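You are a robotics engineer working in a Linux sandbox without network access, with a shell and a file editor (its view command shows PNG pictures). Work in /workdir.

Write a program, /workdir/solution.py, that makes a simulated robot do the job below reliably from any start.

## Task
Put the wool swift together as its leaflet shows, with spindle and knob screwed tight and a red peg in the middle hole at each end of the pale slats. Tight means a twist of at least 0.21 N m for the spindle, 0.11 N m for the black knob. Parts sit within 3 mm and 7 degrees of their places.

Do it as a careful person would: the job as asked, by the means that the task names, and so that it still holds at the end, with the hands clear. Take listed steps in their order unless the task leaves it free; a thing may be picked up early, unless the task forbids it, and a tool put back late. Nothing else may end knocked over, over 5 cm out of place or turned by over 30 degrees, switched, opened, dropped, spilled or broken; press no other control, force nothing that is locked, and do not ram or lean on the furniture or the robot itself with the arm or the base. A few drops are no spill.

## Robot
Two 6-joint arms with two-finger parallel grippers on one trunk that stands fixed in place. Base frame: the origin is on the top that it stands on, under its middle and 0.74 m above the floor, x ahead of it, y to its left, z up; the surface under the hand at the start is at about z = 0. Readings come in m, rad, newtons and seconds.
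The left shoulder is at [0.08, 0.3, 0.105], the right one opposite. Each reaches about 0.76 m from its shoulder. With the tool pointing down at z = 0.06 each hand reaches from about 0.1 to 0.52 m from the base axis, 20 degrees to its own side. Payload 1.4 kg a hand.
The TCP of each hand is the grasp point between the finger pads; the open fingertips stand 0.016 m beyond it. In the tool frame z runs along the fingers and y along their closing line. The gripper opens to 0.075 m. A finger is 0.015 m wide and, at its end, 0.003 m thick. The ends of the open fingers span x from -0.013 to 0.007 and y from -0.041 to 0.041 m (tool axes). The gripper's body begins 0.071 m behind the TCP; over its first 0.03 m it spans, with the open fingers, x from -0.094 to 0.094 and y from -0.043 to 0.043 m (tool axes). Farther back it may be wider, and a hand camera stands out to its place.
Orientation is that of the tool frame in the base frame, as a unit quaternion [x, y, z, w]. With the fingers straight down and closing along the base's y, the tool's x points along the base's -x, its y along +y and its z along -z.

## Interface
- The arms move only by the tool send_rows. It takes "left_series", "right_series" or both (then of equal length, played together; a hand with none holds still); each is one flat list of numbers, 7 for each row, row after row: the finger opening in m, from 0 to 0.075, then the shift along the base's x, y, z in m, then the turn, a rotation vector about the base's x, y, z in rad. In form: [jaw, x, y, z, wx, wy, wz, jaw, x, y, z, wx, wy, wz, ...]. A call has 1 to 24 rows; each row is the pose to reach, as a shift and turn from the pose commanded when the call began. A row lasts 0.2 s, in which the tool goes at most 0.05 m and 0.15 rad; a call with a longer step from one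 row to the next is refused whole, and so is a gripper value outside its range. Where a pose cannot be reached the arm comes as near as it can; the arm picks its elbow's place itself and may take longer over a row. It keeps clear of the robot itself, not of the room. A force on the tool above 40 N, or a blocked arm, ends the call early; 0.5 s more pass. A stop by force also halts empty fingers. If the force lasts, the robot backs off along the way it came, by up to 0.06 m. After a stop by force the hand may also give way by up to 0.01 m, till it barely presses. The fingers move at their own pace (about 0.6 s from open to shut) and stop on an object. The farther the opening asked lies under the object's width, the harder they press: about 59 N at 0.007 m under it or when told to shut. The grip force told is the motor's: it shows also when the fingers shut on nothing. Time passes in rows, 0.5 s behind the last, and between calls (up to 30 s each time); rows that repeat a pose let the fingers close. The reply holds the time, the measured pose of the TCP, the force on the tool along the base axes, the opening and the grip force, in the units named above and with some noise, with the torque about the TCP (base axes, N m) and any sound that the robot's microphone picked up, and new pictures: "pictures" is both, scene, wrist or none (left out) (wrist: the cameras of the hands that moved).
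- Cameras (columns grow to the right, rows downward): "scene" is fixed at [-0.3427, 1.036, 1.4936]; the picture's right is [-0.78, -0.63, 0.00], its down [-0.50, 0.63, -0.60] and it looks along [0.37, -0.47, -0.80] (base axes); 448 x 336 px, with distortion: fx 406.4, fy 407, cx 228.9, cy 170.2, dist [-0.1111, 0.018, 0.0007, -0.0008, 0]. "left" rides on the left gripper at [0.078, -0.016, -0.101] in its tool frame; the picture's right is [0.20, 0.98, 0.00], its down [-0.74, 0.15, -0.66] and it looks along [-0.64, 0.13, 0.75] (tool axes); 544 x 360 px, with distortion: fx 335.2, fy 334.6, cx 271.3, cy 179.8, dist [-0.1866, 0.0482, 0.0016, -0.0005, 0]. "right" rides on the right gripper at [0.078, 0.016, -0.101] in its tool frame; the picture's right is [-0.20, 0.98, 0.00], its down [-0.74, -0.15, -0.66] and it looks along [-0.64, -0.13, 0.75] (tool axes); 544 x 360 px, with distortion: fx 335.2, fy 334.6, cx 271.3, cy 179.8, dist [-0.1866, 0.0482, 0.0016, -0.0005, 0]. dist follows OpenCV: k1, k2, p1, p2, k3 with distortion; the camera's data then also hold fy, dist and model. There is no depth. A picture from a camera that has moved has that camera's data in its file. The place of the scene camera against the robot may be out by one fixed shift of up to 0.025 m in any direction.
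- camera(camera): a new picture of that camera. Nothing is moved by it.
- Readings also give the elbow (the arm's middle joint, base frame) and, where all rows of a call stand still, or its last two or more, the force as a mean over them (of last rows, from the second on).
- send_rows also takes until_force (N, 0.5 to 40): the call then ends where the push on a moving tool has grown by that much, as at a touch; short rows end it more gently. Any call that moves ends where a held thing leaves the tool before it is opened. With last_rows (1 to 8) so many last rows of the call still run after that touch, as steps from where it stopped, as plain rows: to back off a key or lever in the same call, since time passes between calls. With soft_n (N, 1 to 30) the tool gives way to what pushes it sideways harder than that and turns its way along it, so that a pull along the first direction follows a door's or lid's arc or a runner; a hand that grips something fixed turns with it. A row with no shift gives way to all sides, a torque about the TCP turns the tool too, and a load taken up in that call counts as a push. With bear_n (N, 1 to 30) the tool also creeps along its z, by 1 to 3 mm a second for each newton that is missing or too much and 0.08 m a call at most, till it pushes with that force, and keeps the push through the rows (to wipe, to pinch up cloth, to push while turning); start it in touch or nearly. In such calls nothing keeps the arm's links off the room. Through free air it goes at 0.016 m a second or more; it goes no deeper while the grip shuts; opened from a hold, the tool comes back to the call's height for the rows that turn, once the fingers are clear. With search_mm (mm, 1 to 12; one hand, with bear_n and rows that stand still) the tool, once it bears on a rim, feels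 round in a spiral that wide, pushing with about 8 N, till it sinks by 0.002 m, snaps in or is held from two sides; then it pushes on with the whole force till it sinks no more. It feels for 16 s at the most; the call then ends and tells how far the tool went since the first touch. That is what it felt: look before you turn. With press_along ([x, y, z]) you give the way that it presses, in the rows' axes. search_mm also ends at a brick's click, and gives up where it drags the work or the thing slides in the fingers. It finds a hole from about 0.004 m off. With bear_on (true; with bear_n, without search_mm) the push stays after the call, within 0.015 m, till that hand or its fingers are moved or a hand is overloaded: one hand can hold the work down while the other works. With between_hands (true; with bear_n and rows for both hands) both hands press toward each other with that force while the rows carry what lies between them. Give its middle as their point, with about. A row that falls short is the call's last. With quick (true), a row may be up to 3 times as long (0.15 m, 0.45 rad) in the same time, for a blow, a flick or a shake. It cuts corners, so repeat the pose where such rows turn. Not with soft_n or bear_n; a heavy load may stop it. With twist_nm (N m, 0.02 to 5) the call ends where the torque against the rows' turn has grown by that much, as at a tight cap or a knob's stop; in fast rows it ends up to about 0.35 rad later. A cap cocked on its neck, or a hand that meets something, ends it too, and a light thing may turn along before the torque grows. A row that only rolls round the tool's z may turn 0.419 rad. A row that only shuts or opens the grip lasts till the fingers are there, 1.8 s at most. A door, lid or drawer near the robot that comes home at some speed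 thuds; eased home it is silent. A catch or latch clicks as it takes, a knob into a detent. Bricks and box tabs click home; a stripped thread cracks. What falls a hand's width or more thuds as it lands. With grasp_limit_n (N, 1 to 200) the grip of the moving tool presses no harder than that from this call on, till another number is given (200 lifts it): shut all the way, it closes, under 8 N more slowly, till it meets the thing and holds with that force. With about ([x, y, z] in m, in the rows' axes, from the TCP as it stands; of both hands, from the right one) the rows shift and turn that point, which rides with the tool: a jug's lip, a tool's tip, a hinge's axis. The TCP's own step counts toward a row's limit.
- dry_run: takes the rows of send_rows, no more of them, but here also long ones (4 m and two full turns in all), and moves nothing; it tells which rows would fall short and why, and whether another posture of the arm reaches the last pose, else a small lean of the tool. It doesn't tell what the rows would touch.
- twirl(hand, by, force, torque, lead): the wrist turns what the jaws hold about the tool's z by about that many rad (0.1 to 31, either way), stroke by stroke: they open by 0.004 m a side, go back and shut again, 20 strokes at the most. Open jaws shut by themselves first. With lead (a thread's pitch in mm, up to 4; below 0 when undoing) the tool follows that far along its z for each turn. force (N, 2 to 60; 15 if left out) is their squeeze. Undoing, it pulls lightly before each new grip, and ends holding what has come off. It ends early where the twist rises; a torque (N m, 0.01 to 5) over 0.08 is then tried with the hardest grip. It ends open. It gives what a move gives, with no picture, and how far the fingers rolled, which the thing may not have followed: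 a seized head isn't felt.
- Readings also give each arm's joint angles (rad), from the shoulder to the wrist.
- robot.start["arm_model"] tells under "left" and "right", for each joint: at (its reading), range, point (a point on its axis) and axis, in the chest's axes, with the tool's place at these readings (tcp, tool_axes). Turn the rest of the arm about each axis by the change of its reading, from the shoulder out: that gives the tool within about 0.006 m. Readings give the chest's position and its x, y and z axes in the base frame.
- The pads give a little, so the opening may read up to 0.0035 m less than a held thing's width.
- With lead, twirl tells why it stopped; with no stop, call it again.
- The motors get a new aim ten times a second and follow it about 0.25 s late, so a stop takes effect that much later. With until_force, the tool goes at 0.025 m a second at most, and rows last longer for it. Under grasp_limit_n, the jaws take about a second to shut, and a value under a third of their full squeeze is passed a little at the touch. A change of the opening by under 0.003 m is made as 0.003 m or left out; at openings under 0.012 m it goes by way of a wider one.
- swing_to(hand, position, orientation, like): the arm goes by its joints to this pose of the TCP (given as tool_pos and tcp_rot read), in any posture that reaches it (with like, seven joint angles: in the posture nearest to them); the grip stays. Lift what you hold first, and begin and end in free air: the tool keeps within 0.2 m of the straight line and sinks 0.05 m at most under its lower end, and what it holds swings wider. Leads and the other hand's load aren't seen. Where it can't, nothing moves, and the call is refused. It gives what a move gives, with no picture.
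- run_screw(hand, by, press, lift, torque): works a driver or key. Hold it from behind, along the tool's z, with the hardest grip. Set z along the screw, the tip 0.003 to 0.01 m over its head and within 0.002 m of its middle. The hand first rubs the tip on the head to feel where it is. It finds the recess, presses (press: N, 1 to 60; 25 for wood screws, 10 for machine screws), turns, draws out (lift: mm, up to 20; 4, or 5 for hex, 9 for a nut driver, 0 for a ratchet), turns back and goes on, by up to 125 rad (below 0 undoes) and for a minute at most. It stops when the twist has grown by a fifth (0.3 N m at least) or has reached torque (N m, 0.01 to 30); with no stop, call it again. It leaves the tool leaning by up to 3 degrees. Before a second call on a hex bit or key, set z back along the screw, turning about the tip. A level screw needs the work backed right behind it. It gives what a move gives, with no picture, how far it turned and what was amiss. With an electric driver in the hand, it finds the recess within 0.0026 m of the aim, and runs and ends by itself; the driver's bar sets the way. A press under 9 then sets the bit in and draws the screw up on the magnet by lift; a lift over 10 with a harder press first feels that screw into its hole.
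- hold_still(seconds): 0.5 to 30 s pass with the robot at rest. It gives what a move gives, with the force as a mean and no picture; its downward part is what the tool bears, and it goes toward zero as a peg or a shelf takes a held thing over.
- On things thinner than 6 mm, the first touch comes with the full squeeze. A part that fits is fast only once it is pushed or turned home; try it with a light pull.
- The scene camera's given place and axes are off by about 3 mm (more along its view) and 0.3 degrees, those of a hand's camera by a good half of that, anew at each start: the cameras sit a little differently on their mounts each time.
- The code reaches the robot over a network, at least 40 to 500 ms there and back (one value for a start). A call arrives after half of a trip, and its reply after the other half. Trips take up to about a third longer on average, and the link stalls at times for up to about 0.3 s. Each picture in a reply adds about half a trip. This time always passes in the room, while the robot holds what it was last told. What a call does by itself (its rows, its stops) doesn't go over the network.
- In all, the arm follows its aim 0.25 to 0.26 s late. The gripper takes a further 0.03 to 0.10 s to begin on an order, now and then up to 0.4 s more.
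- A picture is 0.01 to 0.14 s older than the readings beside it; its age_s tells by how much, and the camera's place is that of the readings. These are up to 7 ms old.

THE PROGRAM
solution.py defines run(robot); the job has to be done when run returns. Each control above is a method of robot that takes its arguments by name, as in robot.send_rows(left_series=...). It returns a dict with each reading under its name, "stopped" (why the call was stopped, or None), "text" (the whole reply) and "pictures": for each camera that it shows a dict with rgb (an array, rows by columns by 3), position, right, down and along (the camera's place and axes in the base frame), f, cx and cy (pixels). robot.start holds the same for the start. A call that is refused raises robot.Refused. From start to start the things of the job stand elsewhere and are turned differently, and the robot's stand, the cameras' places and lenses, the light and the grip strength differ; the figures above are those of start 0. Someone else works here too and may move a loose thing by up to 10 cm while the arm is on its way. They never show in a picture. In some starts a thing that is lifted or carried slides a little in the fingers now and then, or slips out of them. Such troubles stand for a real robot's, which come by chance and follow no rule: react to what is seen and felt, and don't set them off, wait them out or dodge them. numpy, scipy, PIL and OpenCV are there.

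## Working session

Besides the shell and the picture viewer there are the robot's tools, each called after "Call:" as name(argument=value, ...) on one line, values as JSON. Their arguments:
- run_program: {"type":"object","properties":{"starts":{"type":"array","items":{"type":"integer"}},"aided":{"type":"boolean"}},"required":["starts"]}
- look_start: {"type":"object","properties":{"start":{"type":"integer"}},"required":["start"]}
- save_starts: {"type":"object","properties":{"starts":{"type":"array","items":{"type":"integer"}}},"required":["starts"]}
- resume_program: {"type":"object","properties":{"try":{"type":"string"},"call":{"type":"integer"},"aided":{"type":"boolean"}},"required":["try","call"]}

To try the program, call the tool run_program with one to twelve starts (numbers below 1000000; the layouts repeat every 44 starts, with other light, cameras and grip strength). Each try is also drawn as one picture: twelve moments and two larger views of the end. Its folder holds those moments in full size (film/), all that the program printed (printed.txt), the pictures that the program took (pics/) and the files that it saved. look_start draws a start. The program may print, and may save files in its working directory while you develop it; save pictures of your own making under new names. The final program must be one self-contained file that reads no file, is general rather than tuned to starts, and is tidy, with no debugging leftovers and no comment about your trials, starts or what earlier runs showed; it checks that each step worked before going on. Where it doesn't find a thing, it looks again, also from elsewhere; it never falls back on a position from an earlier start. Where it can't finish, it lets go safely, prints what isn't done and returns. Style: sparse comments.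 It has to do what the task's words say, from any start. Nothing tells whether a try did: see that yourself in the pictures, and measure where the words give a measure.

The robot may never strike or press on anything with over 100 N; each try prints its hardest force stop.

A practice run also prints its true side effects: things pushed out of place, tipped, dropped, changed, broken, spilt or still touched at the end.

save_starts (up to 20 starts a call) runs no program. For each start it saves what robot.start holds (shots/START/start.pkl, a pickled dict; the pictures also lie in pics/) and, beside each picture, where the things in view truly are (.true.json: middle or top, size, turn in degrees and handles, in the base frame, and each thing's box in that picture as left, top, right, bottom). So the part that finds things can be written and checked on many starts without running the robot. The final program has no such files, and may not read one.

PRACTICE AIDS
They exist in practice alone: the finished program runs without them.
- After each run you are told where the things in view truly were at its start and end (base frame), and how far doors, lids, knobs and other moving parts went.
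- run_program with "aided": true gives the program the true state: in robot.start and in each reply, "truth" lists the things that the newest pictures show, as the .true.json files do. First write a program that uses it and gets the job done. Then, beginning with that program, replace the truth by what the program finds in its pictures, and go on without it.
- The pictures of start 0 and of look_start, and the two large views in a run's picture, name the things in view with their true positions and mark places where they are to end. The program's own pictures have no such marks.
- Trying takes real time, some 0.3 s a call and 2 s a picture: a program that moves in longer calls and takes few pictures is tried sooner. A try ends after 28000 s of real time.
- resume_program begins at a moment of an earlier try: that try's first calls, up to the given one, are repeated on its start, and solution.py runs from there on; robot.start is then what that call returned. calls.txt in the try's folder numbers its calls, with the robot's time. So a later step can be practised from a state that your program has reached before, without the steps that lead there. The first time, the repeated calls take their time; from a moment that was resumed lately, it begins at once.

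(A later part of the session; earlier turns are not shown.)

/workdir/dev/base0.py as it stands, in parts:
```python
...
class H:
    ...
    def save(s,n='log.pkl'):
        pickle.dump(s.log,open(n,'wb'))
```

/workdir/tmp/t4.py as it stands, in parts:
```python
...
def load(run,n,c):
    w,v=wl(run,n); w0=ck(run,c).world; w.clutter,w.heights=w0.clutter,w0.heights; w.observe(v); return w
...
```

Call:
run_program(starts=[114,115,143,148,116,119,121,124])

```text
start 114: the program ran to its end; ended at 1163 s after 602 calls; force stops 0; side effects: none; picture: runs/041_start114/film.png
truly, at the start (base frame, m): threaded base slat middle [0.374, 0.253, 0.009], turned -93.0 degrees; dark cross slat middle [0.372, 0.446, 0.009], turned -179.0 degrees; pale swift slat middle [0.43, 0.522, 0.009], turned 5.0 degrees; pale swift slat middle [0.45, 0.639, 0.009], turned 164.0 degrees; red peg middle [0.361, -0.045, 0.065], turned 70.0 degrees; red peg middle [0.415, -0.065, 0.065], turned 70.0 degrees; red peg middle [0.34, -0.101, 0.065], turned 70.0 degrees; red peg middle [0.394, -0.121, 0.065], turned 70.0 degrees; bearing disc middle [0.278, -0.204, 0.005], turned -26.0 degrees; bearing disc middle [0.14, 0.008, 0.005], turned -11.0 degrees; spindle middle [0.239, -0.104, 0.016], turned -134.0 degrees; black knob middle [0.084, -0.055, 0.014], turned 111.0 degrees; orange cotton reel middle [0.378, -0.32, 0.023], turned 90.0 degrees; green cotton reel middle [0.368, -0.395, 0.023], turned 90.0 degrees; turned column middle [0.463, -0.42, 0.04], turned 90.0 degrees; red cotton reel middle [0.278, -0.4, 0.023], turned 90.0 degrees
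truly, at the end (base frame, m): threaded base slat middle [0.273, 0.102, 0.009], turned -48.0 degrees; dark cross slat middle [0.273, 0.102, 0.009], turned 43.0 degrees; pale swift slat middle [0.273, 0.102, 0.062], turned -3.0 degrees; pale swift slat middle [0.273, 0.102, 0.062], turned 87.0 degrees; red peg middle [0.15, 0.109, 0.11], turned 111.0 degrees; red peg middle [0.28, 0.224, 0.11], turned -141.0 degrees; red peg middle [0.394, 0.094, 0.11], turned -35.0 degrees; red peg middle [0.266, -0.02, 0.11], turned 86.0 degrees; bearing disc middle [0.273, 0.102, 0.075], turned -15.0 degrees; black knob middle [0.273, 0.102, 0.095], turned 179.0 degrees; blue cotton reel middle [0.283, -0.475, 0.023], turned 90.0 degrees; red cotton reel middle [0.278, -0.4, 0.023], turned 90.0 degrees; reel stand base middle [0.378, -0.64, 0.09], turned -90.0 degrees; purple cotton reel middle [0.373, -0.47, 0.023], turned 90.0 degrees; green cotton reel middle [0.368, -0.395, 0.023], turned 90.0 degrees; yellow cotton reel middle [0.288, -0.325, 0.023], turned 90.0 degrees
Done: base slat.
Done: cross slat.
Done: spindle.
Done: disc.
Done: lower pale slat.
Done: upper pale slat.
Done: disc.
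Done: knob.
Done: peg.
Done: peg.
Done: peg.
Done: peg.
The wool swift is put together.

start 115: the program ran to its end; ended at 1289 s after 580 calls; force stops 0; side effects: none; picture: runs/041_start115/film.png
truly, at the start (base frame, m): threaded base slat middle [0.413, -0.244, 0.009], turned -114.0 degrees; dark cross slat middle [0.283, -0.036, 0.009], turned -172.0 degrees; pale swift slat middle [0.417, 0.123, 0.009], turned 176.0 degrees; pale swift slat middle [0.316, 0.213, 0.009], turned 176.0 degrees; red peg middle [0.479, -0.465, 0.065], turned 82.0 degrees; red peg middle [0.535, -0.474, 0.065], turned 82.0 degrees; red peg middle [0.47, -0.525, 0.065], turned 82.0 degrees; red peg middle [0.527, -0.533, 0.065], turned 82.0 degrees; bearing disc middle [0.218, -0.401, 0.005], turned -91.0 degrees; bearing disc middle [0.2, -0.17, 0.005], turned -163.0 degrees; spindle middle [0.256, -0.483, 0.016], turned -89.0 degrees; black knob middle [0.055, -0.508, 0.014], turned 66.0 degrees; yellow cotton reel middle [0.288, -0.725, 0.023], turned 90.0 degrees; red cotton reel middle [0.278, -0.8, 0.023], turned 90.0 degrees; orange cotton reel middle [0.378, -0.72, 0.023], turned 90.0 degrees; green cotton reel middle [0.368, -0.795, 0.023], turned 90.0 degrees
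truly, at the end (base frame, m): threaded base slat middle [0.235, 0.038, 0.009], turned -167.0 degrees; dark cross slat middle [0.235, 0.037, 0.009], turned -76.0 degrees; pale swift slat middle [0.235, 0.038, 0.062], turned 56.0 degrees; pale swift slat middle [0.235, 0.038, 0.062], turned 147.0 degrees; red peg middle [0.304, 0.14, 0.11], turned 94.0 degrees; red peg middle [0.167, -0.063, 0.11], turned 148.0 degrees; red peg middle [0.338, -0.03, 0.11], turned 155.0 degrees; red peg middle [0.134, 0.105, 0.11], turned -135.0 degrees; bearing disc middle [0.235, 0.037, 0.075], turned 16.0 degrees; spindle middle [0.235, 0.038, 0.047], turned -121.0 degrees; black knob middle [0.235, 0.038, 0.095], turned -127.0 degrees; yellow cotton reel middle [0.288, -0.725, 0.023], turned 90.0 degrees; red tape gun middle [0.347, 0.544, 0.029], turned 10.0 degrees; red cotton reel middle [0.278, -0.8, 0.023], turned 90.0 degrees; orange cotton reel middle [0.378, -0.72, 0.023], turned 90.0 degrees; brown carton back wall middle [0.348, 0.8, 0.012], turned to 178.0 degrees (shut 90.0, open 0.0)
truly, parts that move: brown carton back wall turns from 90 (shut) to 0 (open) degrees: 178 at the start, 178 to 178 on the way, 178 at the end; brown carton right bottom flap turns from 90 (shut) to 0 (open) degrees: -0 at the start, -0 to -0 on the way, -0 at the end; brown carton right wall turns from 90 (shut) to 0 (open) degrees: 2 at the start, 2 to 2 on the way, 2 at the end; brown carton back bottom flap turns from 90 (shut) to 0 (open) degrees: 0 at the start, 0 to 0 on the way, 0 at the end; brown carton back top flap turns from 90 (shut) to 0 (open) degrees: 0 at the start, 0 to 0 on the way, 0 at the end
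Done: base slat.
Done: cross slat.
Done: spindle.
Done: disc.
Done: lower pale slat.
Done: upper pale slat.
Done: disc.
Done: knob.
Done: peg.
Done: peg.
Done: peg.
Done: peg.
The wool swift is put together.

start 143: the program ran to its end; ended at 1020 s after 585 calls; force stops 0; side effects: none; picture: runs/041_start143/film.png
truly, at the start (base frame, m): threaded base slat middle [0.311, 0.088, 0.009], turned -145.0 degrees; dark cross slat middle [0.373, 0.396, 0.009], turned 176.0 degrees; pale swift slat middle [0.406, 0.461, 0.009], turned 178.0 degrees; pale swift slat middle [0.368, 0.57, 0.009], turned 162.0 degrees; red peg middle [0.404, -0.122, 0.065], turned 88.0 degrees; red peg middle [0.461, -0.124, 0.065], turned 88.0 degrees; red peg middle [0.402, -0.182, 0.065], turned 88.0 degrees; red peg middle [0.459, -0.184, 0.065], turned 88.0 degrees; bearing disc middle [0.33, -0.292, 0.005], turned -16.0 degrees; bearing disc middle [0.627, -0.155, 0.005], turned -4.0 degrees; spindle middle [0.313, -0.204, 0.016], turned 7.0 degrees; black knob middle [0.263, -0.088, 0.014], turned 76.0 degrees; orange cotton reel middle [0.378, -0.37, 0.023], turned 90.0 degrees; peg block middle [0.402, -0.152, 0.013], turned -92.0 degrees; green cotton reel middle [0.368, -0.445, 0.023], turned 90.0 degrees; turned column middle [0.463, -0.47, 0.04], turned 90.0 degrees
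truly, at the end (base frame, m): threaded base slat middle [0.235, 0.071, 0.009], turned 116.0 degrees; dark cross slat middle [0.234, 0.071, 0.009], turned -152.0 degrees; pale swift slat middle [0.234, 0.071, 0.062], turned 161.0 degrees; pale swift slat middle [0.235, 0.071, 0.062], turned 70.0 degrees; red peg middle [0.276, 0.185, 0.11], turned 115.0 degrees; red peg middle [0.193, -0.043, 0.11], turned -99.0 degrees; red peg middle [0.35, 0.031, 0.11], turned 121.0 degrees; red peg middle [0.119, 0.111, 0.11], turned 159.0 degrees; bearing disc middle [0.235, 0.071, 0.075], turned 26.0 degrees; bearing disc middle [0.235, 0.071, 0.048], turned 21.0 degrees; spindle middle [0.235, 0.071, 0.047], turned -115.0 degrees; black knob middle [0.235, 0.071, 0.095], turned 97.0 degrees; blue cotton reel middle [0.283, -0.525, 0.023], turned 90.0 degrees; red cotton reel middle [0.278, -0.45, 0.023], turned 90.0 degrees; purple cotton reel middle [0.373, -0.52, 0.023], turned 90.0 degrees; yellow cotton reel middle [0.288, -0.375, 0.023], turned 90.0 degrees
Done: base slat.
Done: cross slat.
Done: spindle.
Done: disc.
Done: lower pale slat.
Done: upper pale slat.
Done: disc.
Done: knob.
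Done: peg.
Done: peg.
Done: peg.
Done: peg.
The wool swift is put together.

start 148: the program ran to its end; ended at 1046 s after 611 calls; force stops 1, the hardest at 46 N; side effects: none; picture: runs/041_start148/film.png
truly, at the start (base frame, m): threaded base slat middle [0.286, 0.235, 0.009], turned -147.0 degrees; dark cross slat middle [0.348, 0.395, 0.009], turned -178.0 degrees; pale swift slat middle [0.274, 0.458, 0.009], turned -180.0 degrees; pale swift slat middle [0.381, 0.572, 0.009], turned 165.0 degrees; red peg middle [0.34, -0.087, 0.065], turned 62.0 degrees; red peg middle [0.391, -0.114, 0.065], turned 62.0 degrees; red peg middle [0.312, -0.14, 0.065], turned 62.0 degrees; red peg middle [0.363, -0.167, 0.065], turned 62.0 degrees; bearing disc middle [0.155, 0.05, 0.005], turned -71.0 degrees; bearing disc middle [0.483, -0.177, 0.005], turned -29.0 degrees; spindle middle [0.223, -0.092, 0.016], turned 155.0 degrees; black knob middle [0.231, -0.27, 0.014], turned -65.0 degrees; orange cotton reel middle [0.328, -0.37, 0.023], turned 90.0 degrees; turned column middle [0.413, -0.47, 0.04], turned 90.0 degrees; green cotton reel middle [0.318, -0.445, 0.023], turned 90.0 degrees; yellow cotton reel middle [0.238, -0.375, 0.023], turned 90.0 degrees
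truly, at the end (base frame, m): threaded base slat middle [0.26, 0.118, 0.009], turned 74.0 degrees; dark cross slat middle [0.26, 0.119, 0.009], turned 164.0 degrees; pale swift slat middle [0.26, 0.119, 0.062], turned 118.0 degrees; pale swift slat middle [0.26, 0.119, 0.062], turned -152.0 degrees; red peg middle [0.204, 0.227, 0.11], turned 97.0 degrees; red peg middle [0.152, 0.062, 0.11], turned 99.0 degrees; red peg middle [0.368, 0.176, 0.11], turned 58.0 degrees; red peg middle [0.316, 0.011, 0.11], turned 89.0 degrees; bearing disc middle [0.26, 0.118, 0.075], turned 12.0 degrees; spindle middle [0.26, 0.118, 0.047], turned -155.0 degrees; black knob middle [0.26, 0.118, 0.095], turned 20.0 degrees; blue cotton reel middle [0.233, -0.525, 0.023], turned 90.0 degrees; red cotton reel middle [0.228, -0.45, 0.023], turned 90.0 degrees; purple cotton reel middle [0.323, -0.52, 0.023], turned 90.0 degrees; green cotton reel middle [0.318, -0.445, 0.023], turned 90.0 degrees; reel stand base middle [0.328, -0.69, 0.09], turned -90.0 degrees
Done: base slat.
Done: cross slat.
Trying again: stopped in row 16 (right hand): the force on the tool passed its limit at 46 N (the readings are from after the stop); the commanded pose is now the measured one.
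Done: spindle.
Done: disc.
Done: lower pale slat.
Done: upper pale slat.
Done: disc.
Done: knob.
Done: peg.
Done: peg.
Done: peg.
Done: peg.
The wool swift is put together.

start 116: the program ran to its end; ended at 1222 s after 610 calls; force stops 0; side effects: none; picture: runs/041_start116/film.png
truly, at the start (base frame, m): threaded base slat middle [0.35, 0.021, 0.009], turned -62.0 degrees; dark cross slat middle [0.307, 0.315, 0.009], turned 179.0 degrees; pale swift slat middle [0.341, 0.38, 0.009], turned 178.0 degrees; pale swift slat middle [0.403, 0.481, 0.009], turned 179.0 degrees; red peg middle [0.451, -0.219, 0.065], turned 94.0 degrees; red peg middle [0.508, -0.215, 0.065], turned 94.0 degrees; red peg middle [0.456, -0.279, 0.065], turned 94.0 degrees; red peg middle [0.513, -0.274, 0.065], turned 94.0 degrees; bearing disc middle [0.189, -0.308, 0.005], turned 171.0 degrees; bearing disc middle [0.387, -0.408, 0.005], turned 1.0 degrees; spindle middle [0.344, -0.27, 0.016], turned 174.0 degrees; black knob middle [0.245, -0.286, 0.014], turned 92.0 degrees; peg block middle [0.452, -0.249, 0.013], turned -86.0 degrees; orange cotton reel middle [0.378, -0.47, 0.023], turned 90.0 degrees; green cotton reel middle [0.368, -0.545, 0.023], turned 90.0 degrees; turned column middle [0.463, -0.57, 0.04], turned 90.0 degrees
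truly, at the end (base frame, m): threaded base slat middle [0.236, -0.053, 0.009], turned -122.0 degrees; dark cross slat middle [0.236, -0.053, 0.009], turned 149.0 degrees; pale swift slat middle [0.236, -0.053, 0.062], turned 102.0 degrees; pale swift slat middle [0.236, -0.053, 0.062], turned -168.0 degrees; red peg middle [0.355, -0.028, 0.109], turned -92.0 degrees; red peg middle [0.117, -0.078, 0.111], turned -88.0 degrees; red peg middle [0.262, -0.172, 0.11], turned -117.0 degrees; red peg middle [0.21, 0.066, 0.11], turned 159.0 degrees; bearing disc middle [0.236, -0.053, 0.075], turned 9.0 degrees; black knob middle [0.236, -0.053, 0.095], turned 161.0 degrees; red cotton reel middle [0.278, -0.55, 0.023], turned 90.0 degrees; blue cotton reel middle [0.283, -0.625, 0.023], turned 90.0 degrees; yellow cotton reel middle [0.288, -0.475, 0.023], turned 90.0 degrees; green cotton reel middle [0.368, -0.545, 0.023], turned 90.0 degrees; purple cotton reel middle [0.373, -0.62, 0.023], turned 90.0 degrees; orange cotton reel middle [0.378, -0.47, 0.023], turned 90.0 degrees
Done: base slat.
Done: cross slat.
Trying again: stopped in row 6 (right hand): the held thing left the tool; the commanded pose is now the measured one.
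Done: spindle.
Done: disc.
Done: lower pale slat.
Done: upper pale slat.
Done: disc.
Done: knob.
Done: peg.
Done: peg.
Done: peg.
Done: peg.
The wool swift is put together.

start 119: the program ran to its end; ended at 1204 s after 651 calls; force stops 0; side effects: none; picture: runs/041_start119/film.png
truly, at the start (base frame, m): threaded base slat middle [0.35, 0.112, 0.009], turned -88.0 degrees; dark cross slat middle [0.338, 0.345, 0.009], turned -178.0 degrees; pale swift slat middle [0.325, 0.41, 0.009], turned -177.0 degrees; pale swift slat middle [0.351, 0.54, 0.009], turned 174.0 degrees; red peg middle [0.385, -0.186, 0.065], turned 79.0 degrees; red peg middle [0.441, -0.197, 0.065], turned 79.0 degrees; red peg middle [0.374, -0.245, 0.065], turned 79.0 degrees; red peg middle [0.429, -0.256, 0.065], turned 71.0 degrees; bearing disc middle [0.264, 0.167, 0.005], turned 78.0 degrees; bearing disc middle [0.27, -0.06, 0.005], turned 165.0 degrees; spindle middle [0.285, -0.193, 0.016], turned -7.0 degrees; black knob middle [0.165, -0.361, 0.014], turned -149.0 degrees; peg block middle [0.379, -0.215, 0.013], turned -101.0 degrees; orange cotton reel middle [0.328, -0.42, 0.023], turned 90.0 degrees; yellow cotton reel middle [0.238, -0.425, 0.023], turned 90.0 degrees; wool swift leaflet middle [0.5, 0.085, 0.133], turned -87.0 degrees
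truly, at the end (base frame, m): threaded base slat middle [0.232, 0.039, 0.009], turned 29.0 degrees; dark cross slat middle [0.232, 0.039, 0.009], turned 119.0 degrees; pale swift slat middle [0.232, 0.038, 0.062], turned 71.0 degrees; pale swift slat middle [0.231, 0.039, 0.062], turned 162.0 degrees; red peg middle [0.347, 0.001, 0.111], turned -93.0 degrees; red peg middle [0.115, 0.077, 0.109], turned -72.0 degrees; red peg middle [0.271, 0.154, 0.11], turned 111.0 degrees; red peg middle [0.193, -0.077, 0.11], turned 111.0 degrees; bearing disc middle [0.232, 0.038, 0.048], turned 51.0 degrees; bearing disc middle [0.232, 0.039, 0.075], turned 163.0 degrees; spindle middle [0.232, 0.039, 0.047], turned -87.0 degrees; black knob middle [0.232, 0.039, 0.095], turned 124.0 degrees; blue cotton reel middle [0.233, -0.575, 0.023], turned 90.0 degrees; red cotton reel middle [0.228, -0.5, 0.023], turned 90.0 degrees; purple cotton reel middle [0.323, -0.57, 0.023], turned 90.0 degrees; green cotton reel middle [0.318, -0.495, 0.023], turned 90.0 degrees
Trying again: the base slat is not where it was put.
Done: base slat.
Done: cross slat.
Done: spindle.
Done: disc.
Done: lower pale slat.
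Done: upper pale slat.
Done: disc.
Done: knob.
Done: peg.
Done: peg.
Done: peg.
Done: peg.
The wool swift is put together.

start 121: the program ran to its end; ended at 1283 s after 740 calls; force stops 0; side effects: none; picture: runs/041_start121/film.png
truly, at the start (base frame, m): threaded base slat middle [0.319, 0.227, 0.009], turned 147.0 degrees; dark cross slat middle [0.272, 0.427, 0.009], turned 166.0 degrees; pale swift slat middle [0.228, 0.522, 0.009], turned -3.0 degrees; pale swift slat middle [0.349, 0.633, 0.009], turned 179.0 degrees; red peg middle [0.387, -0.103, 0.065], turned 106.0 degrees; red peg middle [0.442, -0.088, 0.065], turned 106.0 degrees; red peg middle [0.403, -0.161, 0.065], turned 106.0 degrees; red peg middle [0.458, -0.145, 0.065], turned 106.0 degrees; bearing disc middle [0.399, -0.02, 0.005], turned 90.0 degrees; bearing disc middle [0.424, 0.095, 0.005], turned -89.0 degrees; spindle middle [0.26, -0.003, 0.016], turned 3.0 degrees; black knob middle [0.189, -0.096, 0.014], turned -32.0 degrees; orange cotton reel middle [0.378, -0.32, 0.023], turned 90.0 degrees; green cotton reel middle [0.368, -0.395, 0.023], turned 90.0 degrees; yellow cotton reel middle [0.288, -0.325, 0.023], turned 90.0 degrees; turned column middle [0.463, -0.42, 0.04], turned 90.0 degrees
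truly, at the end (base frame, m): threaded base slat middle [0.265, 0.086, 0.009], turned 128.0 degrees; dark cross slat middle [0.265, 0.086, 0.009], turned -141.0 degrees; pale swift slat middle [0.265, 0.086, 0.062], turned -10.0 degrees; pale swift slat middle [0.265, 0.086, 0.062], turned 79.0 degrees; red peg middle [0.287, 0.205, 0.11], turned 96.0 degrees; red peg middle [0.243, -0.033, 0.11], turned -103.0 degrees; red peg middle [0.386, 0.065, 0.11], turned 140.0 degrees; red peg middle [0.145, 0.107, 0.11], turned 143.0 degrees; bearing disc middle [0.265, 0.086, 0.075], turned 170.0 degrees; bearing disc middle [0.265, 0.085, 0.048], turned -106.0 degrees; spindle middle [0.265, 0.086, 0.047], turned 49.0 degrees; black knob middle [0.265, 0.086, 0.095], turned 30.0 degrees; blue cotton reel middle [0.283, -0.475, 0.023], turned 90.0 degrees; red cotton reel middle [0.278, -0.4, 0.023], turned 90.0 degrees; reel stand base middle [0.378, -0.64, 0.09], turned -90.0 degrees; purple cotton reel middle [0.373, -0.47, 0.023], turned 90.0 degrees
Done: base slat.
Trying again: the cross slat does not go into its place.
Done: cross slat.
Done: spindle.
Done: disc.
Done: lower pale slat.
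Done: upper pale slat.
Done: disc.
Done: knob.
Done: peg.
Done: peg.
Done: peg.
Done: peg.
The wool swift is put together.

start 124: the program ran to its end; ended at 1222 s after 631 calls; force stops 0; side effects: none; picture: runs/041_start124/film.png
truly, at the start (base frame, m): threaded base slat middle [0.408, -0.01, 0.009], turned -91.0 degrees; dark cross slat middle [0.371, 0.18, 0.009], turned -176.0 degrees; pale swift slat middle [0.486, 0.319, 0.009], turned -173.0 degrees; pale swift slat middle [0.406, 0.417, 0.009], turned -172.0 degrees; red peg middle [0.415, -0.303, 0.065], turned 101.0 degrees; red peg middle [0.471, -0.292, 0.065], turned 100.0 degrees; red peg middle [0.426, -0.362, 0.065], turned 100.0 degrees; red peg middle [0.482, -0.352, 0.065], turned 100.0 degrees; bearing disc middle [0.338, -0.003, 0.005], turned -131.0 degrees; bearing disc middle [0.228, -0.195, 0.005], turned -31.0 degrees; spindle middle [0.338, -0.416, 0.016], turned -167.0 degrees; black knob middle [0.25, -0.352, 0.014], turned -32.0 degrees; peg block middle [0.419, -0.332, 0.013], turned -80.0 degrees; orange cotton reel middle [0.378, -0.52, 0.023], turned 90.0 degrees; yellow cotton reel middle [0.288, -0.525, 0.023], turned 90.0 degrees; green cotton reel middle [0.368, -0.595, 0.023], turned 90.0 degrees
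truly, at the end (base frame, m): threaded base slat middle [0.232, 0.043, 0.009], turned -149.0 degrees; dark cross slat middle [0.232, 0.043, 0.009], turned 122.0 degrees; pale swift slat middle [0.232, 0.043, 0.062], turned 76.0 degrees; pale swift slat middle [0.232, 0.043, 0.062], turned 166.0 degrees; red peg middle [0.262, 0.162, 0.11], turned 130.0 degrees; red peg middle [0.203, -0.076, 0.11], turned 167.0 degrees; red peg middle [0.349, 0.013, 0.11], turned 139.0 degrees; red peg middle [0.114, 0.074, 0.11], turned -146.0 degrees; bearing disc middle [0.233, 0.043, 0.048], turned -109.0 degrees; bearing disc middle [0.232, 0.043, 0.075], turned -4.0 degrees; spindle middle [0.232, 0.043, 0.047], turned -109.0 degrees; black knob middle [0.232, 0.043, 0.095], turned 67.0 degrees; red cotton reel middle [0.278, -0.6, 0.023], turned 90.0 degrees; yellow cotton reel middle [0.288, -0.525, 0.023], turned 90.0 degrees; blue cotton reel middle [0.283, -0.675, 0.023], turned 90.0 degrees; green cotton reel middle [0.368, -0.595, 0.023], turned 90.0 degrees
Trying again: the base slat is not where it was put.
Done: base slat.
Done: cross slat.
Trying again: the spindle is not where it was.
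Done: spindle.
Done: disc.
Trying again: stopped in row 8 (left hand): the held thing left the tool; the commanded pose is now the measured one.
Done: lower pale slat.
Done: upper pale slat.
Done: disc.
Done: knob.
Done: peg.
Done: peg.
Done: peg.
Done: peg.
The wool swift is put together.
```

```bash
cd /workdir && ls runs/041_start114 runs/041_start114/film && python3 - <<'E'
from PIL import Image
import glob
ims=[]
for s in [114,115,143,148,116,119,121,124]:
    im=Image.open(f'runs/041_start{s}/film.png'); print(s,im.size)
E
for s in 148 116 124; do echo == $s; grep -n -i "stop\|thud\|left the tool" runs/041_start$s/calls.txt | head -20; done; head -5 runs/041_start148/calls.txt
```

```text
runs/041_start114:
calls.txt
film
film.png
pics
printed.txt
solution.py

runs/041_start114/film:
00_0s.png
01_72s.png
02_99s.png
03_148s.png
04_218s.png
05_278s.png
06_381s.png
07_480s.png
08_665s.png
09_925s.png
10_1027s.png
11_1163s.png
114 (1280, 1000)
115 (1280, 1000)
143 (1280, 1000)
148 (1280, 1000)
116 (1280, 1000)
119 (1280, 1000)
121 (1280, 1000)
124 (1280, 1000)
== 148
== 116
== 124
1 1.7 s send_rows
2 3.3 s send_rows
3 7.7 s send_rows
4 7.7 s camera
5 7.9 s camera
```

View /workdir/runs/041_start116/film.png

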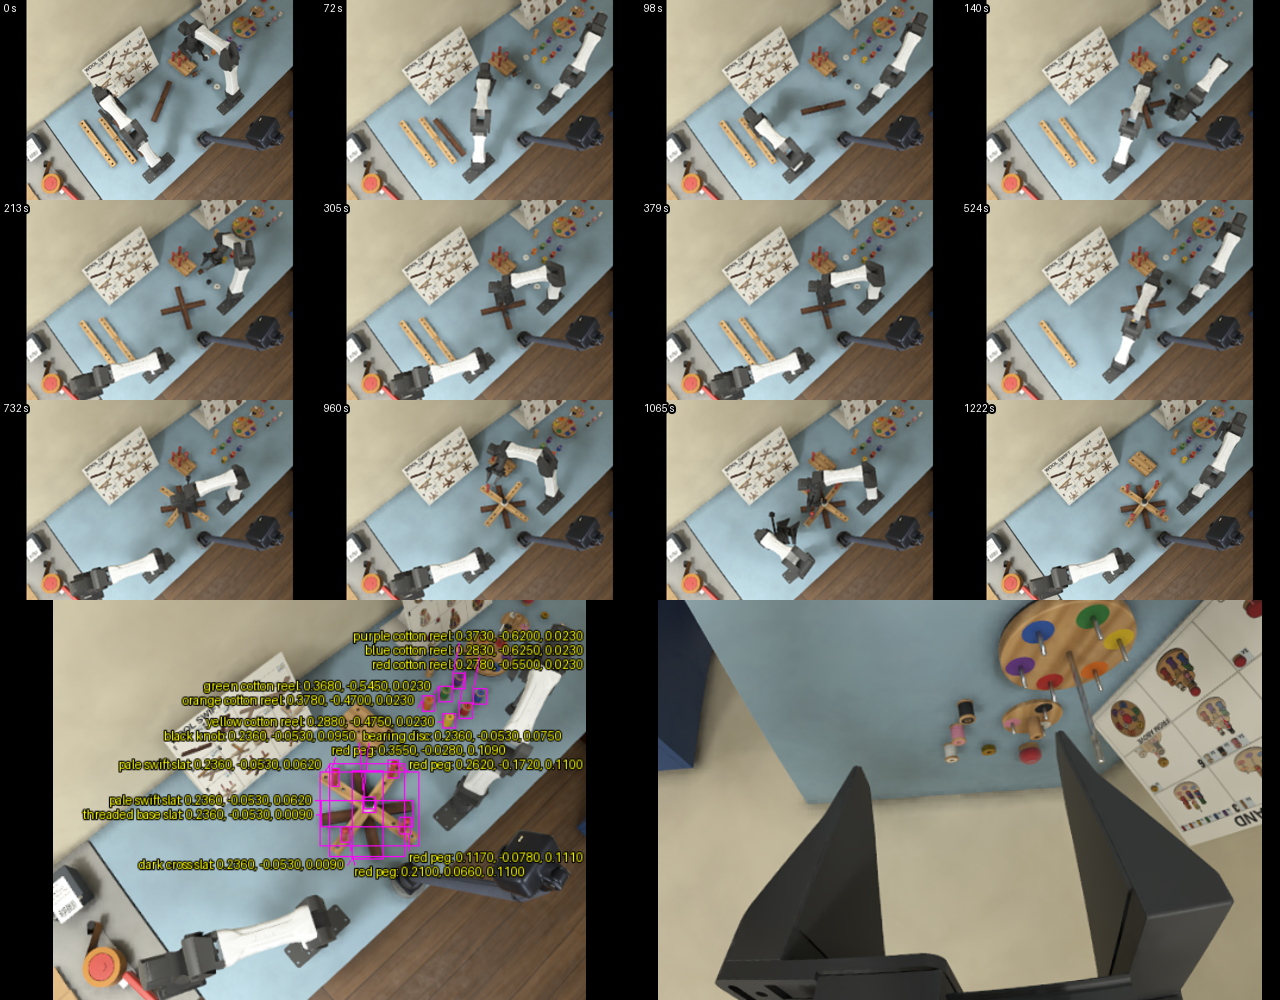

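```bash
cd /workdir && python3 - <<'E'
from PIL import Image, ImageDraw
import glob, numpy as np
S=[114,115,143,148,116,119,121,124]
W=Image.new('RGB',(4*448,2*336))
for i,s in enumerate(S):
    f=sorted(glob.glob(f'runs/041_start{s}/film/*.png'))[-1]
    im=Image.open(f).convert('RGB').resize((448,336)); ImageDraw.Draw(im).text((4,4),str(s),fill=(255,0,0))
    W.paste(im,((i%4)*448,(i//4)*336))
W.save('tmp/ends041.png')
D={114:((.273,.102),(-48,43),(-3,87),[(.15,.109),(.28,.224),(.394,.094),(.266,-.02)]),
115:((.235,.038),(-167,-76),(56,147),[(.304,.14),(.167,-.063),(.338,-.03),(.134,.105)]),
143:((.235,.071),(116,-152),(161,70),[(.276,.185),(.193,-.043),(.35,.031),(.119,.111)]),
148:((.26,.118),(74,164),(118,-152),[(.204,.227),(.152,.062),(.368,.176),(.316,.011)]),
116:((.236,-.053),(-122,149),(102,-168),[(.355,-.028),(.117,-.078),(.262,-.172),(.21,.066)]),
119:((.232,.039),(29,119),(71,162),[(.347,.001),(.115,.077),(.271,.154),(.193,-.077)]),
121:((.265,.086),(128,-141),(-10,79),[(.287,.205),(.243,-.033),(.386,.065),(.145,.107)]),
124:((.232,.043),(-149,122),(76,166),[(.262,.162),(.203,-.076),(.349,.013),(.114,.074)])}
for s,(c,d,p,pg) in D.items():
    c=np.array(c)
    print(s,'dark cross',(d[1]-d[0])%180,'pale cross',(p[1]-p[0])%180,'pale-dark',[(a-d[0])%90 for a in p],
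      'peg r',[round(1e3*np.hypot(*(np.array(q)-c)),1) for q in pg],
      'peg side',[round(1e3*min(abs(np.cos(np.radians(a))*(q[1]-c[1])-np.sin(np.radians(a))*(q[0]-c[0])) for a in p),1) for q in pg])
E
ls runs/041_start116/pics | wc -l; ls runs/041_start116/pics | tail -12; ls runs/041_start114/pics | tail -12
```

```text
114 dark cross 91 pale cross 90 pale-dark [45, 45] peg r [np.float64(123.2), np.float64(122.2), np.float64(121.3), np.float64(122.2)] peg side [np.float64(0.6), np.float64(0.6), np.float64(1.7), np.float64(0.6)]
115 dark cross 91 pale cross 91 pale-dark [43, 44] peg r [np.float64(123.1), np.float64(121.8), np.float64(123.4), np.float64(121.2)] peg side [np.float64(0.2), np.float64(0.1), np.float64(0.9), np.float64(1.2)]
143 dark cross 92 pale cross 89 pale-dark [45, 44] peg r [np.float64(121.1), np.float64(121.5), np.float64(121.8), np.float64(122.7)] peg side [np.float64(0.5), np.float64(0.5), np.float64(0.4), np.float64(0.1)]
148 dark cross 90 pale cross 90 pale-dark [44, 44] peg r [np.float64(122.5), np.float64(121.7), np.float64(122.6), np.float64(120.8)] peg side [np.float64(1.7), np.float64(1.3), np.float64(0.5), np.float64(0.8)]
116 dark cross 91 pale cross 90 pale-dark [44, 44] peg r [np.float64(121.6), np.float64(121.6), np.float64(121.8), np.float64(121.8)] peg side [np.float64(0.3), np.float64(0.3), np.float64(0.7), np.float64(0.7)]
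119 dark cross 90 pale cross 91 pale-dark [42, 43] peg r [np.float64(121.1), np.float64(123.0), np.float64(121.4), np.float64(122.4)] peg side [np.float64(0.6), np.float64(0.0), np.float64(0.6), np.float64(0.9)]
121 dark cross 91 pale cross 89 pale-dark [42, 41] peg r [np.float64(121.0), np.float64(121.0), np.float64(122.8), np.float64(121.8)] peg side [np.float64(1.1), np.float64(1.1), np.float64(0.3), np.float64(0.2)]
124 dark cross 91 pale cross 90 pale-dark [45, 45] peg r [np.float64(122.7), np.float64(122.5), np.float64(120.8), np.float64(122.0)] peg side [np.float64(0.3), np.float64(0.7), np.float64(0.8), np.float64(1.5)]
322
643_right.json
643_right.png
647_left.json
647_left.png
649_left.json
649_left.png
655_left.json
655_left.png
659_right.json
659_right.png
661_right.json
661_right.png
629_right.json
629_right.png
636_right.json
636_right.png
639_right.json
639_right.png
644_left.json
644_left.png
646_left.json
646_left.png
651_right.json
651_right.png
```

View /workdir/tmp/ends041.png

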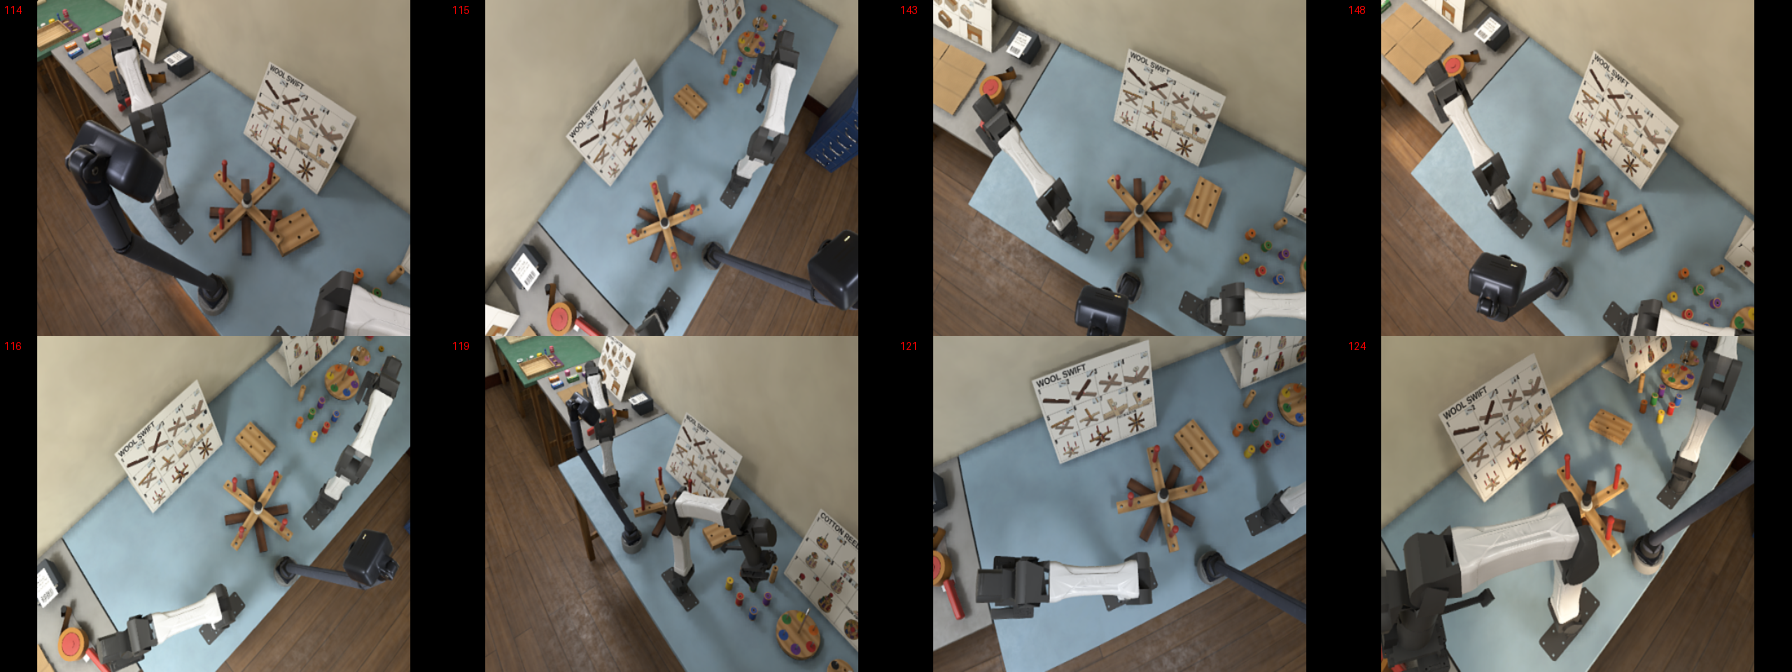

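```bash
cd /workdir && ls runs/041_start148/film && sed -n 95,175p runs/041_start148/calls.txt | awk '{printf "%s:%s:%s  ", $1,$2,$4} END{print ""}' && ls runs/041_start148/pics/*.png | xargs -n1 basename | awk -F_ '$1>80 && $1<220' | tr '\n' ' '
```

```text
00_0s.png
01_27s.png
02_96s.png
03_123s.png
04_187s.png
05_253s.png
06_348s.png
07_430s.png
08_597s.png
09_744s.png
10_969s.png
11_1046s.png
95:170.0:camera  96:170.4:camera  97:171.6:send_rows  98:173.4:send_rows  99:173.4:camera  100:187.5:send_rows  101:189.7:send_rows  102:189.7:camera  103:191.8:send_rows  104:191.9:camera  105:193.4:send_rows  106:194.4:send_rows  107:196.0:send_rows  108:196.0:camera  109:213.4:send_rows  110:213.5:camera  111:214.3:camera  112:218.5:send_rows  113:219.6:hold_still  114:220.9:send_rows  115:226.8:send_rows  116:232.2:send_rows  117:233.1:send_rows  118:233.2:camera  119:238.7:send_rows  120:240.1:send_rows  121:240.1:camera  122:240.4:camera  123:242.6:send_rows  124:244.4:send_rows  125:245.7:send_rows  126:247.5:send_rows  127:252.5:send_rows  128:253.9:send_rows  129:258.9:send_rows  130:260.3:send_rows  131:260.3:camera  132:260.6:camera  133:262.1:send_rows  134:263.3:send_rows  135:263.4:camera  136:263.7:camera  137:265.9:send_rows  138:267.7:send_rows  139:269.7:send_rows  140:271.5:send_rows  141:272.9:send_rows  142:274.3:send_rows  143:279.3:send_rows  144:280.6:send_rows  145:285.7:send_rows  146:287.1:send_rows  147:287.1:camera  148:287.4:camera  149:288.9:send_rows  150:290.1:send_rows  151:290.2:camera  152:292.3:send_rows  153:294.1:send_rows  154:295.9:send_rows  155:297.7:send_rows  156:299.0:send_rows  157:300.6:send_rows  158:301.8:send_rows  159:301.8:camera  160:307.1:send_rows  161:309.3:send_rows  162:310.3:send_rows  163:311.6:send_rows  164:311.7:camera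  165:317.4:send_rows  166:321.2:send_rows  167:325.6:send_rows  168:325.7:camera  169:327.1:send_rows  170:328.1:send_rows  171:329.0:send_rows  172:334.2:send_rows  173:335.2:send_rows  174:336.2:send_rows  175:339.1:send_rows  
091_right.png 092_left.png 095_right.png 096_left.png 101_right.png 102_left.png 109_right.png 110_left.png 114_right.png 115_left.png 118_left.png 122_right.png 124_right.png 128_right.png 131_right.png 132_right.png 140_right.png 144_left.png 145_right.png 155_left.png 156_right.png 159_left.png 160_right.png 173_left.png 174_right.png 177_right.png 186_right.png 192_right.png 196_left.png 205_left.png 214_left.png 
```

View /workdir/runs/041_start148/film.png

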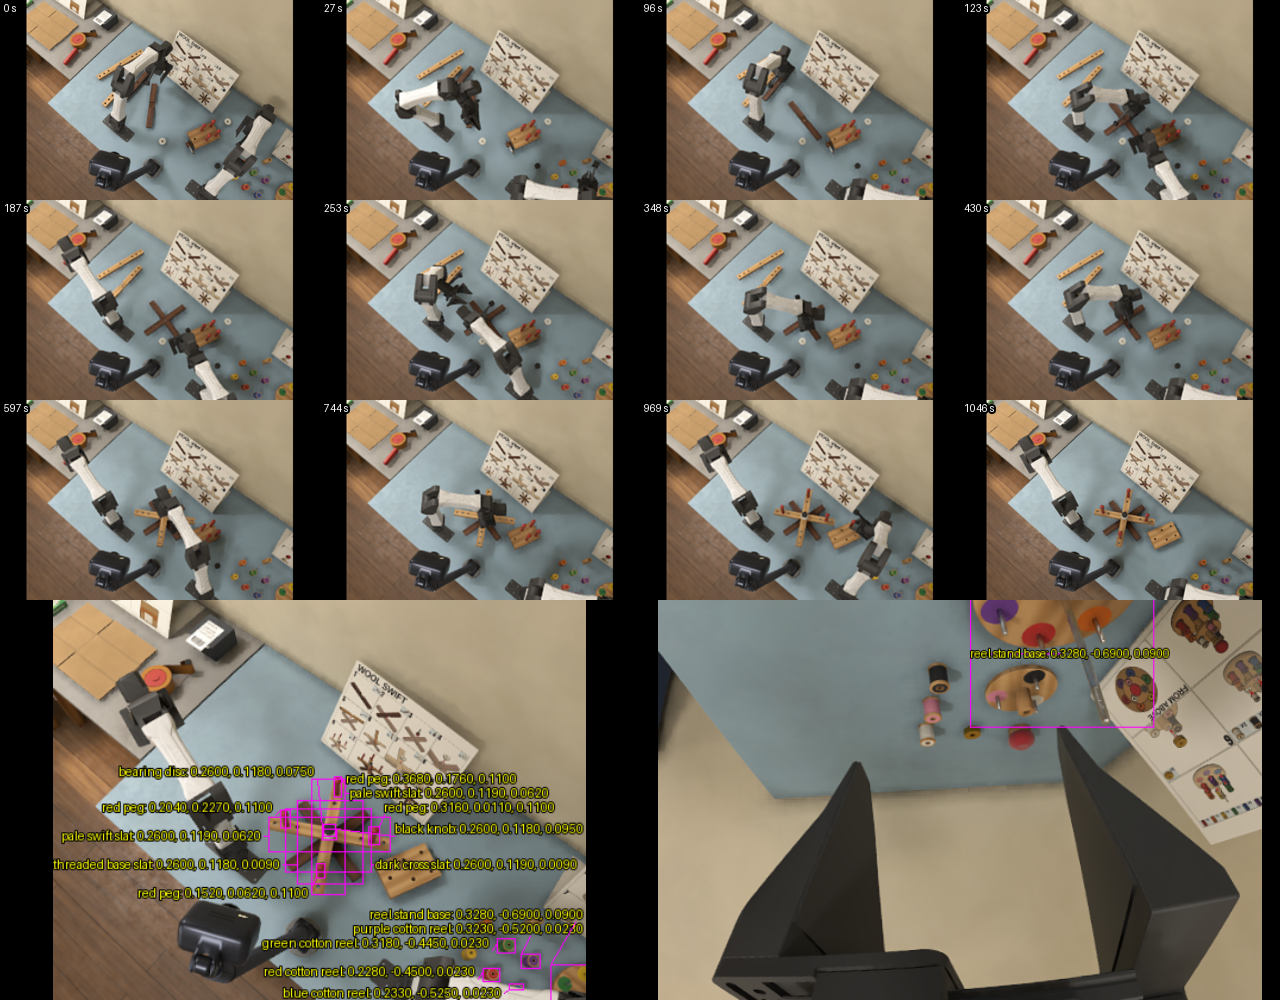

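```bash
cd /workdir && grep -n "hold_still" solution.py; grep -n "Trying again" -B25 -A25 solution.py | sed -n 1,110p; cat runs/041_start148/printed.txt | head -20; sed -n 60,100p runs/041_start148/calls.txt | awk '{printf "%s:%s:%s  ", $1,$2,$4} END{print ""}'
```

```text
2440:        self.driver.call("hold_still", seconds=0.5)
2409-    if body.lost or body.parent is not seat.anchor:
2410-        return False
2411-    offset = inv(seat.local) @ body.local
2412-    allowed = np.array([4, 4, 6] if body.shape is PEG else [2.5, 2.5, 2.5]) * MM
2413-    return norm(offset[:3, 3] / allowed) < 1 and offset[2, 2] > np.cos(5 * DEG)
2414-
2415-
2416-class Builder(Fitter):
2417-    """Follows the leaflet, trying each step anew from whatever state a mishap has left."""
2418-
2419-    def __init__(self, robot):
2420-        super().__init__(robot)
2421-        self.site, self.attempt, self.sought = None, 0, []
2422-
2423-    def persist(self, step, *arguments):
2424-        self.world.tried = []
2425-        for attempt in range(TRIES):
2426-            self.attempt = attempt
2427-            try:
2428-                if attempt:
2429-                    self.free_hands(attempt % 3 == 0)
2430-                self.find_strays(attempt in (3, 6))
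2431-                return step(*arguments)
2432-            except MISHAPS as mishap:
2433-                last = mishap
2434:                print("Trying again: %s." % mishap)
2435-        raise last
2436-
2437-    def free_hands(self, wholly):
2438-        """Takes the hands out from among things; wholly, they also put down what they hold."""
2439-        world = self.world
2440-        self.driver.call("hold_still", seconds=0.5)
2441-        world.jostle()
2442-        for arm in world.arms:
2443-            if arm.load and not self.gripping(arm):
2444-                arm.load.attach(None)
2445-                self.sought.append(arm.load)
2446-                arm.load.known, arm.load = False, None
2447-            if not arm.load and not arm.jaw:
2448-                self.driver.jaws(arm, max(arm.gap + 0.015, arm.hold.parting))
2449-        for arm in sorted(world.arms, key=lambda arm: bool(arm.load)):
2450-            self.withdraw(arm)
2451-            if world.other(arm).load:
2452-                self.park(arm)
2453-        if wholly:
2454-            with contextlib.suppress(Blocked):
2455-                self.set_aside()
2456-
2457-    def find_strays(self, thorough):
2458-        """Looks for parts that have been dropped or moved, as they may now lie in the way."""
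2459-        world = self.world
Done: base slat.
Done: cross slat.
Trying again: stopped in row 16 (right hand): the force on the tool passed its limit at 46 N (the readings are from after the stop); the commanded pose is now the measured one.
Done: spindle.
Done: disc.
Done: lower pale slat.
Done: upper pale slat.
Done: disc.
Done: knob.
Done: peg.
Done: peg.
Done: peg.
Done: peg.
The wool swift is put together.
60:121.3:send_rows  61:123.1:send_rows  62:124.9:send_rows  63:126.7:send_rows  64:128.4:send_rows  65:128.5:camera  66:128.9:camera  67:130.9:send_rows  68:132.3:send_rows  69:133.7:send_rows  70:138.7:send_rows  71:140.0:send_rows  72:145.0:send_rows  73:146.4:send_rows  74:146.4:camera  75:146.9:camera  76:148.3:send_rows  77:149.4:send_rows  78:149.5:camera  79:150.1:camera  80:152.0:send_rows  81:153.8:send_rows  82:155.6:send_rows  83:155.7:camera  84:156.1:camera  85:158.2:send_rows  86:159.9:send_rows  87:161.7:send_rows  88:163.5:send_rows  89:165.2:send_rows  90:165.3:camera  91:165.8:camera  92:167.4:send_rows  93:168.7:send_rows  94:169.9:send_rows  95:170.0:camera  96:170.4:camera  97:171.6:send_rows  98:173.4:send_rows  99:173.4:camera  100:187.5:send_rows  
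```

```bash
cd /workdir && python3 - <<'E'
from PIL import Image, ImageDraw
import glob, json
N=['114_right','115_left','118_left','122_right','124_right','128_right','131_right','132_right','140_right','144_left','145_right','155_left']
W=Image.new('RGB',(4*453,3*300))
for i,n in enumerate(N):
    im=Image.open(f'runs/041_start148/pics/{n}.png').convert('RGB').resize((453,300)); ImageDraw.Draw(im).text((4,4),n,fill=(255,0,0))
    W.paste(im,((i%4)*453,(i//4)*300))
    j=json.load(open(f'runs/041_start148/pics/{n}.json')); print(n,{k:j[k] for k in j if k in('position','along','time_s')})
W.save('tmp/stop148.png')
E
```

```text
114_right {'position': [0.1293, -0.1381, 0.089], 'along': [0.4441, 0.8955, 0.0299]}
115_left {'position': [0.2064, 0.1287, 0.1067], 'along': [0.7461, -0.1004, -0.6582]}
118_left {'position': [0.1978, 0.1302, 0.1468], 'along': [0.7409, -0.1136, -0.6618]}
122_right {'position': [0.1341, -0.2167, 0.1031], 'along': [0.5506, 0.7964, -0.2501]}
124_right {'position': [0.1392, -0.1996, 0.0723], 'along': [0.5452, 0.803, -0.2406]}
128_right {'position': [0.1377, -0.2027, 0.0931], 'along': [0.5415, 0.7968, -0.2682]}
131_right {'position': [-0.0028, -0.1315, 0.1071], 'along': [0.8208, 0.4826, -0.3055]}
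132_right {'position': [-0.0029, -0.1314, 0.1071], 'along': [0.8216, 0.481, -0.3059]}
140_right {'position': [0.2842, 0.1033, 0.2254], 'along': [-0.378, 0.1787, -0.9084]}
144_left {'position': [0.3173, 0.3092, 0.2399], 'along': [-0.3136, -0.4876, -0.8148]}
145_right {'position': [0.2899, 0.1042, 0.2155], 'along': [-0.3752, 0.159, -0.9132]}
155_left {'position': [0.3172, 0.3087, 0.2394], 'along': [-0.3179, -0.4903, -0.8114]}
```

View /workdir/tmp/stop148.png

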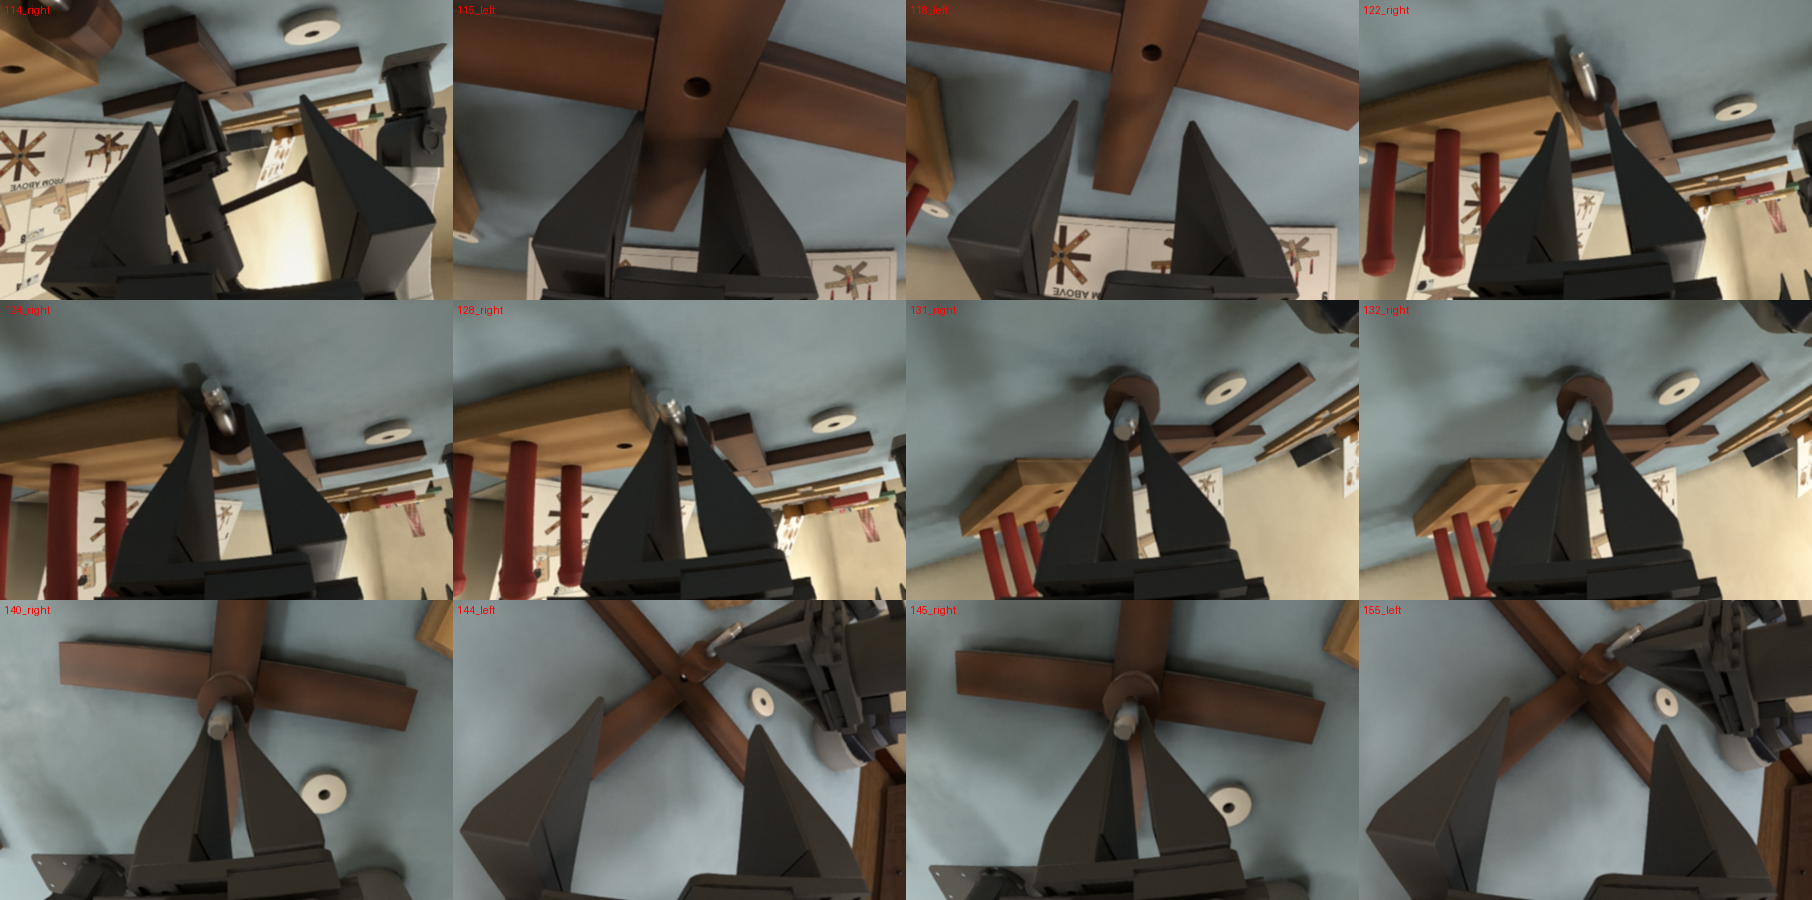

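```bash
cd /workdir && cmp solution.py bak/final12.py && cat > solution.py <<'E'
def run(robot):
    print(robot.start["text"])
    for c in ("scene", "right", "left"):
        r = robot.camera(camera=c)
    print(r["text"])
E
```

```text
(no output)
```

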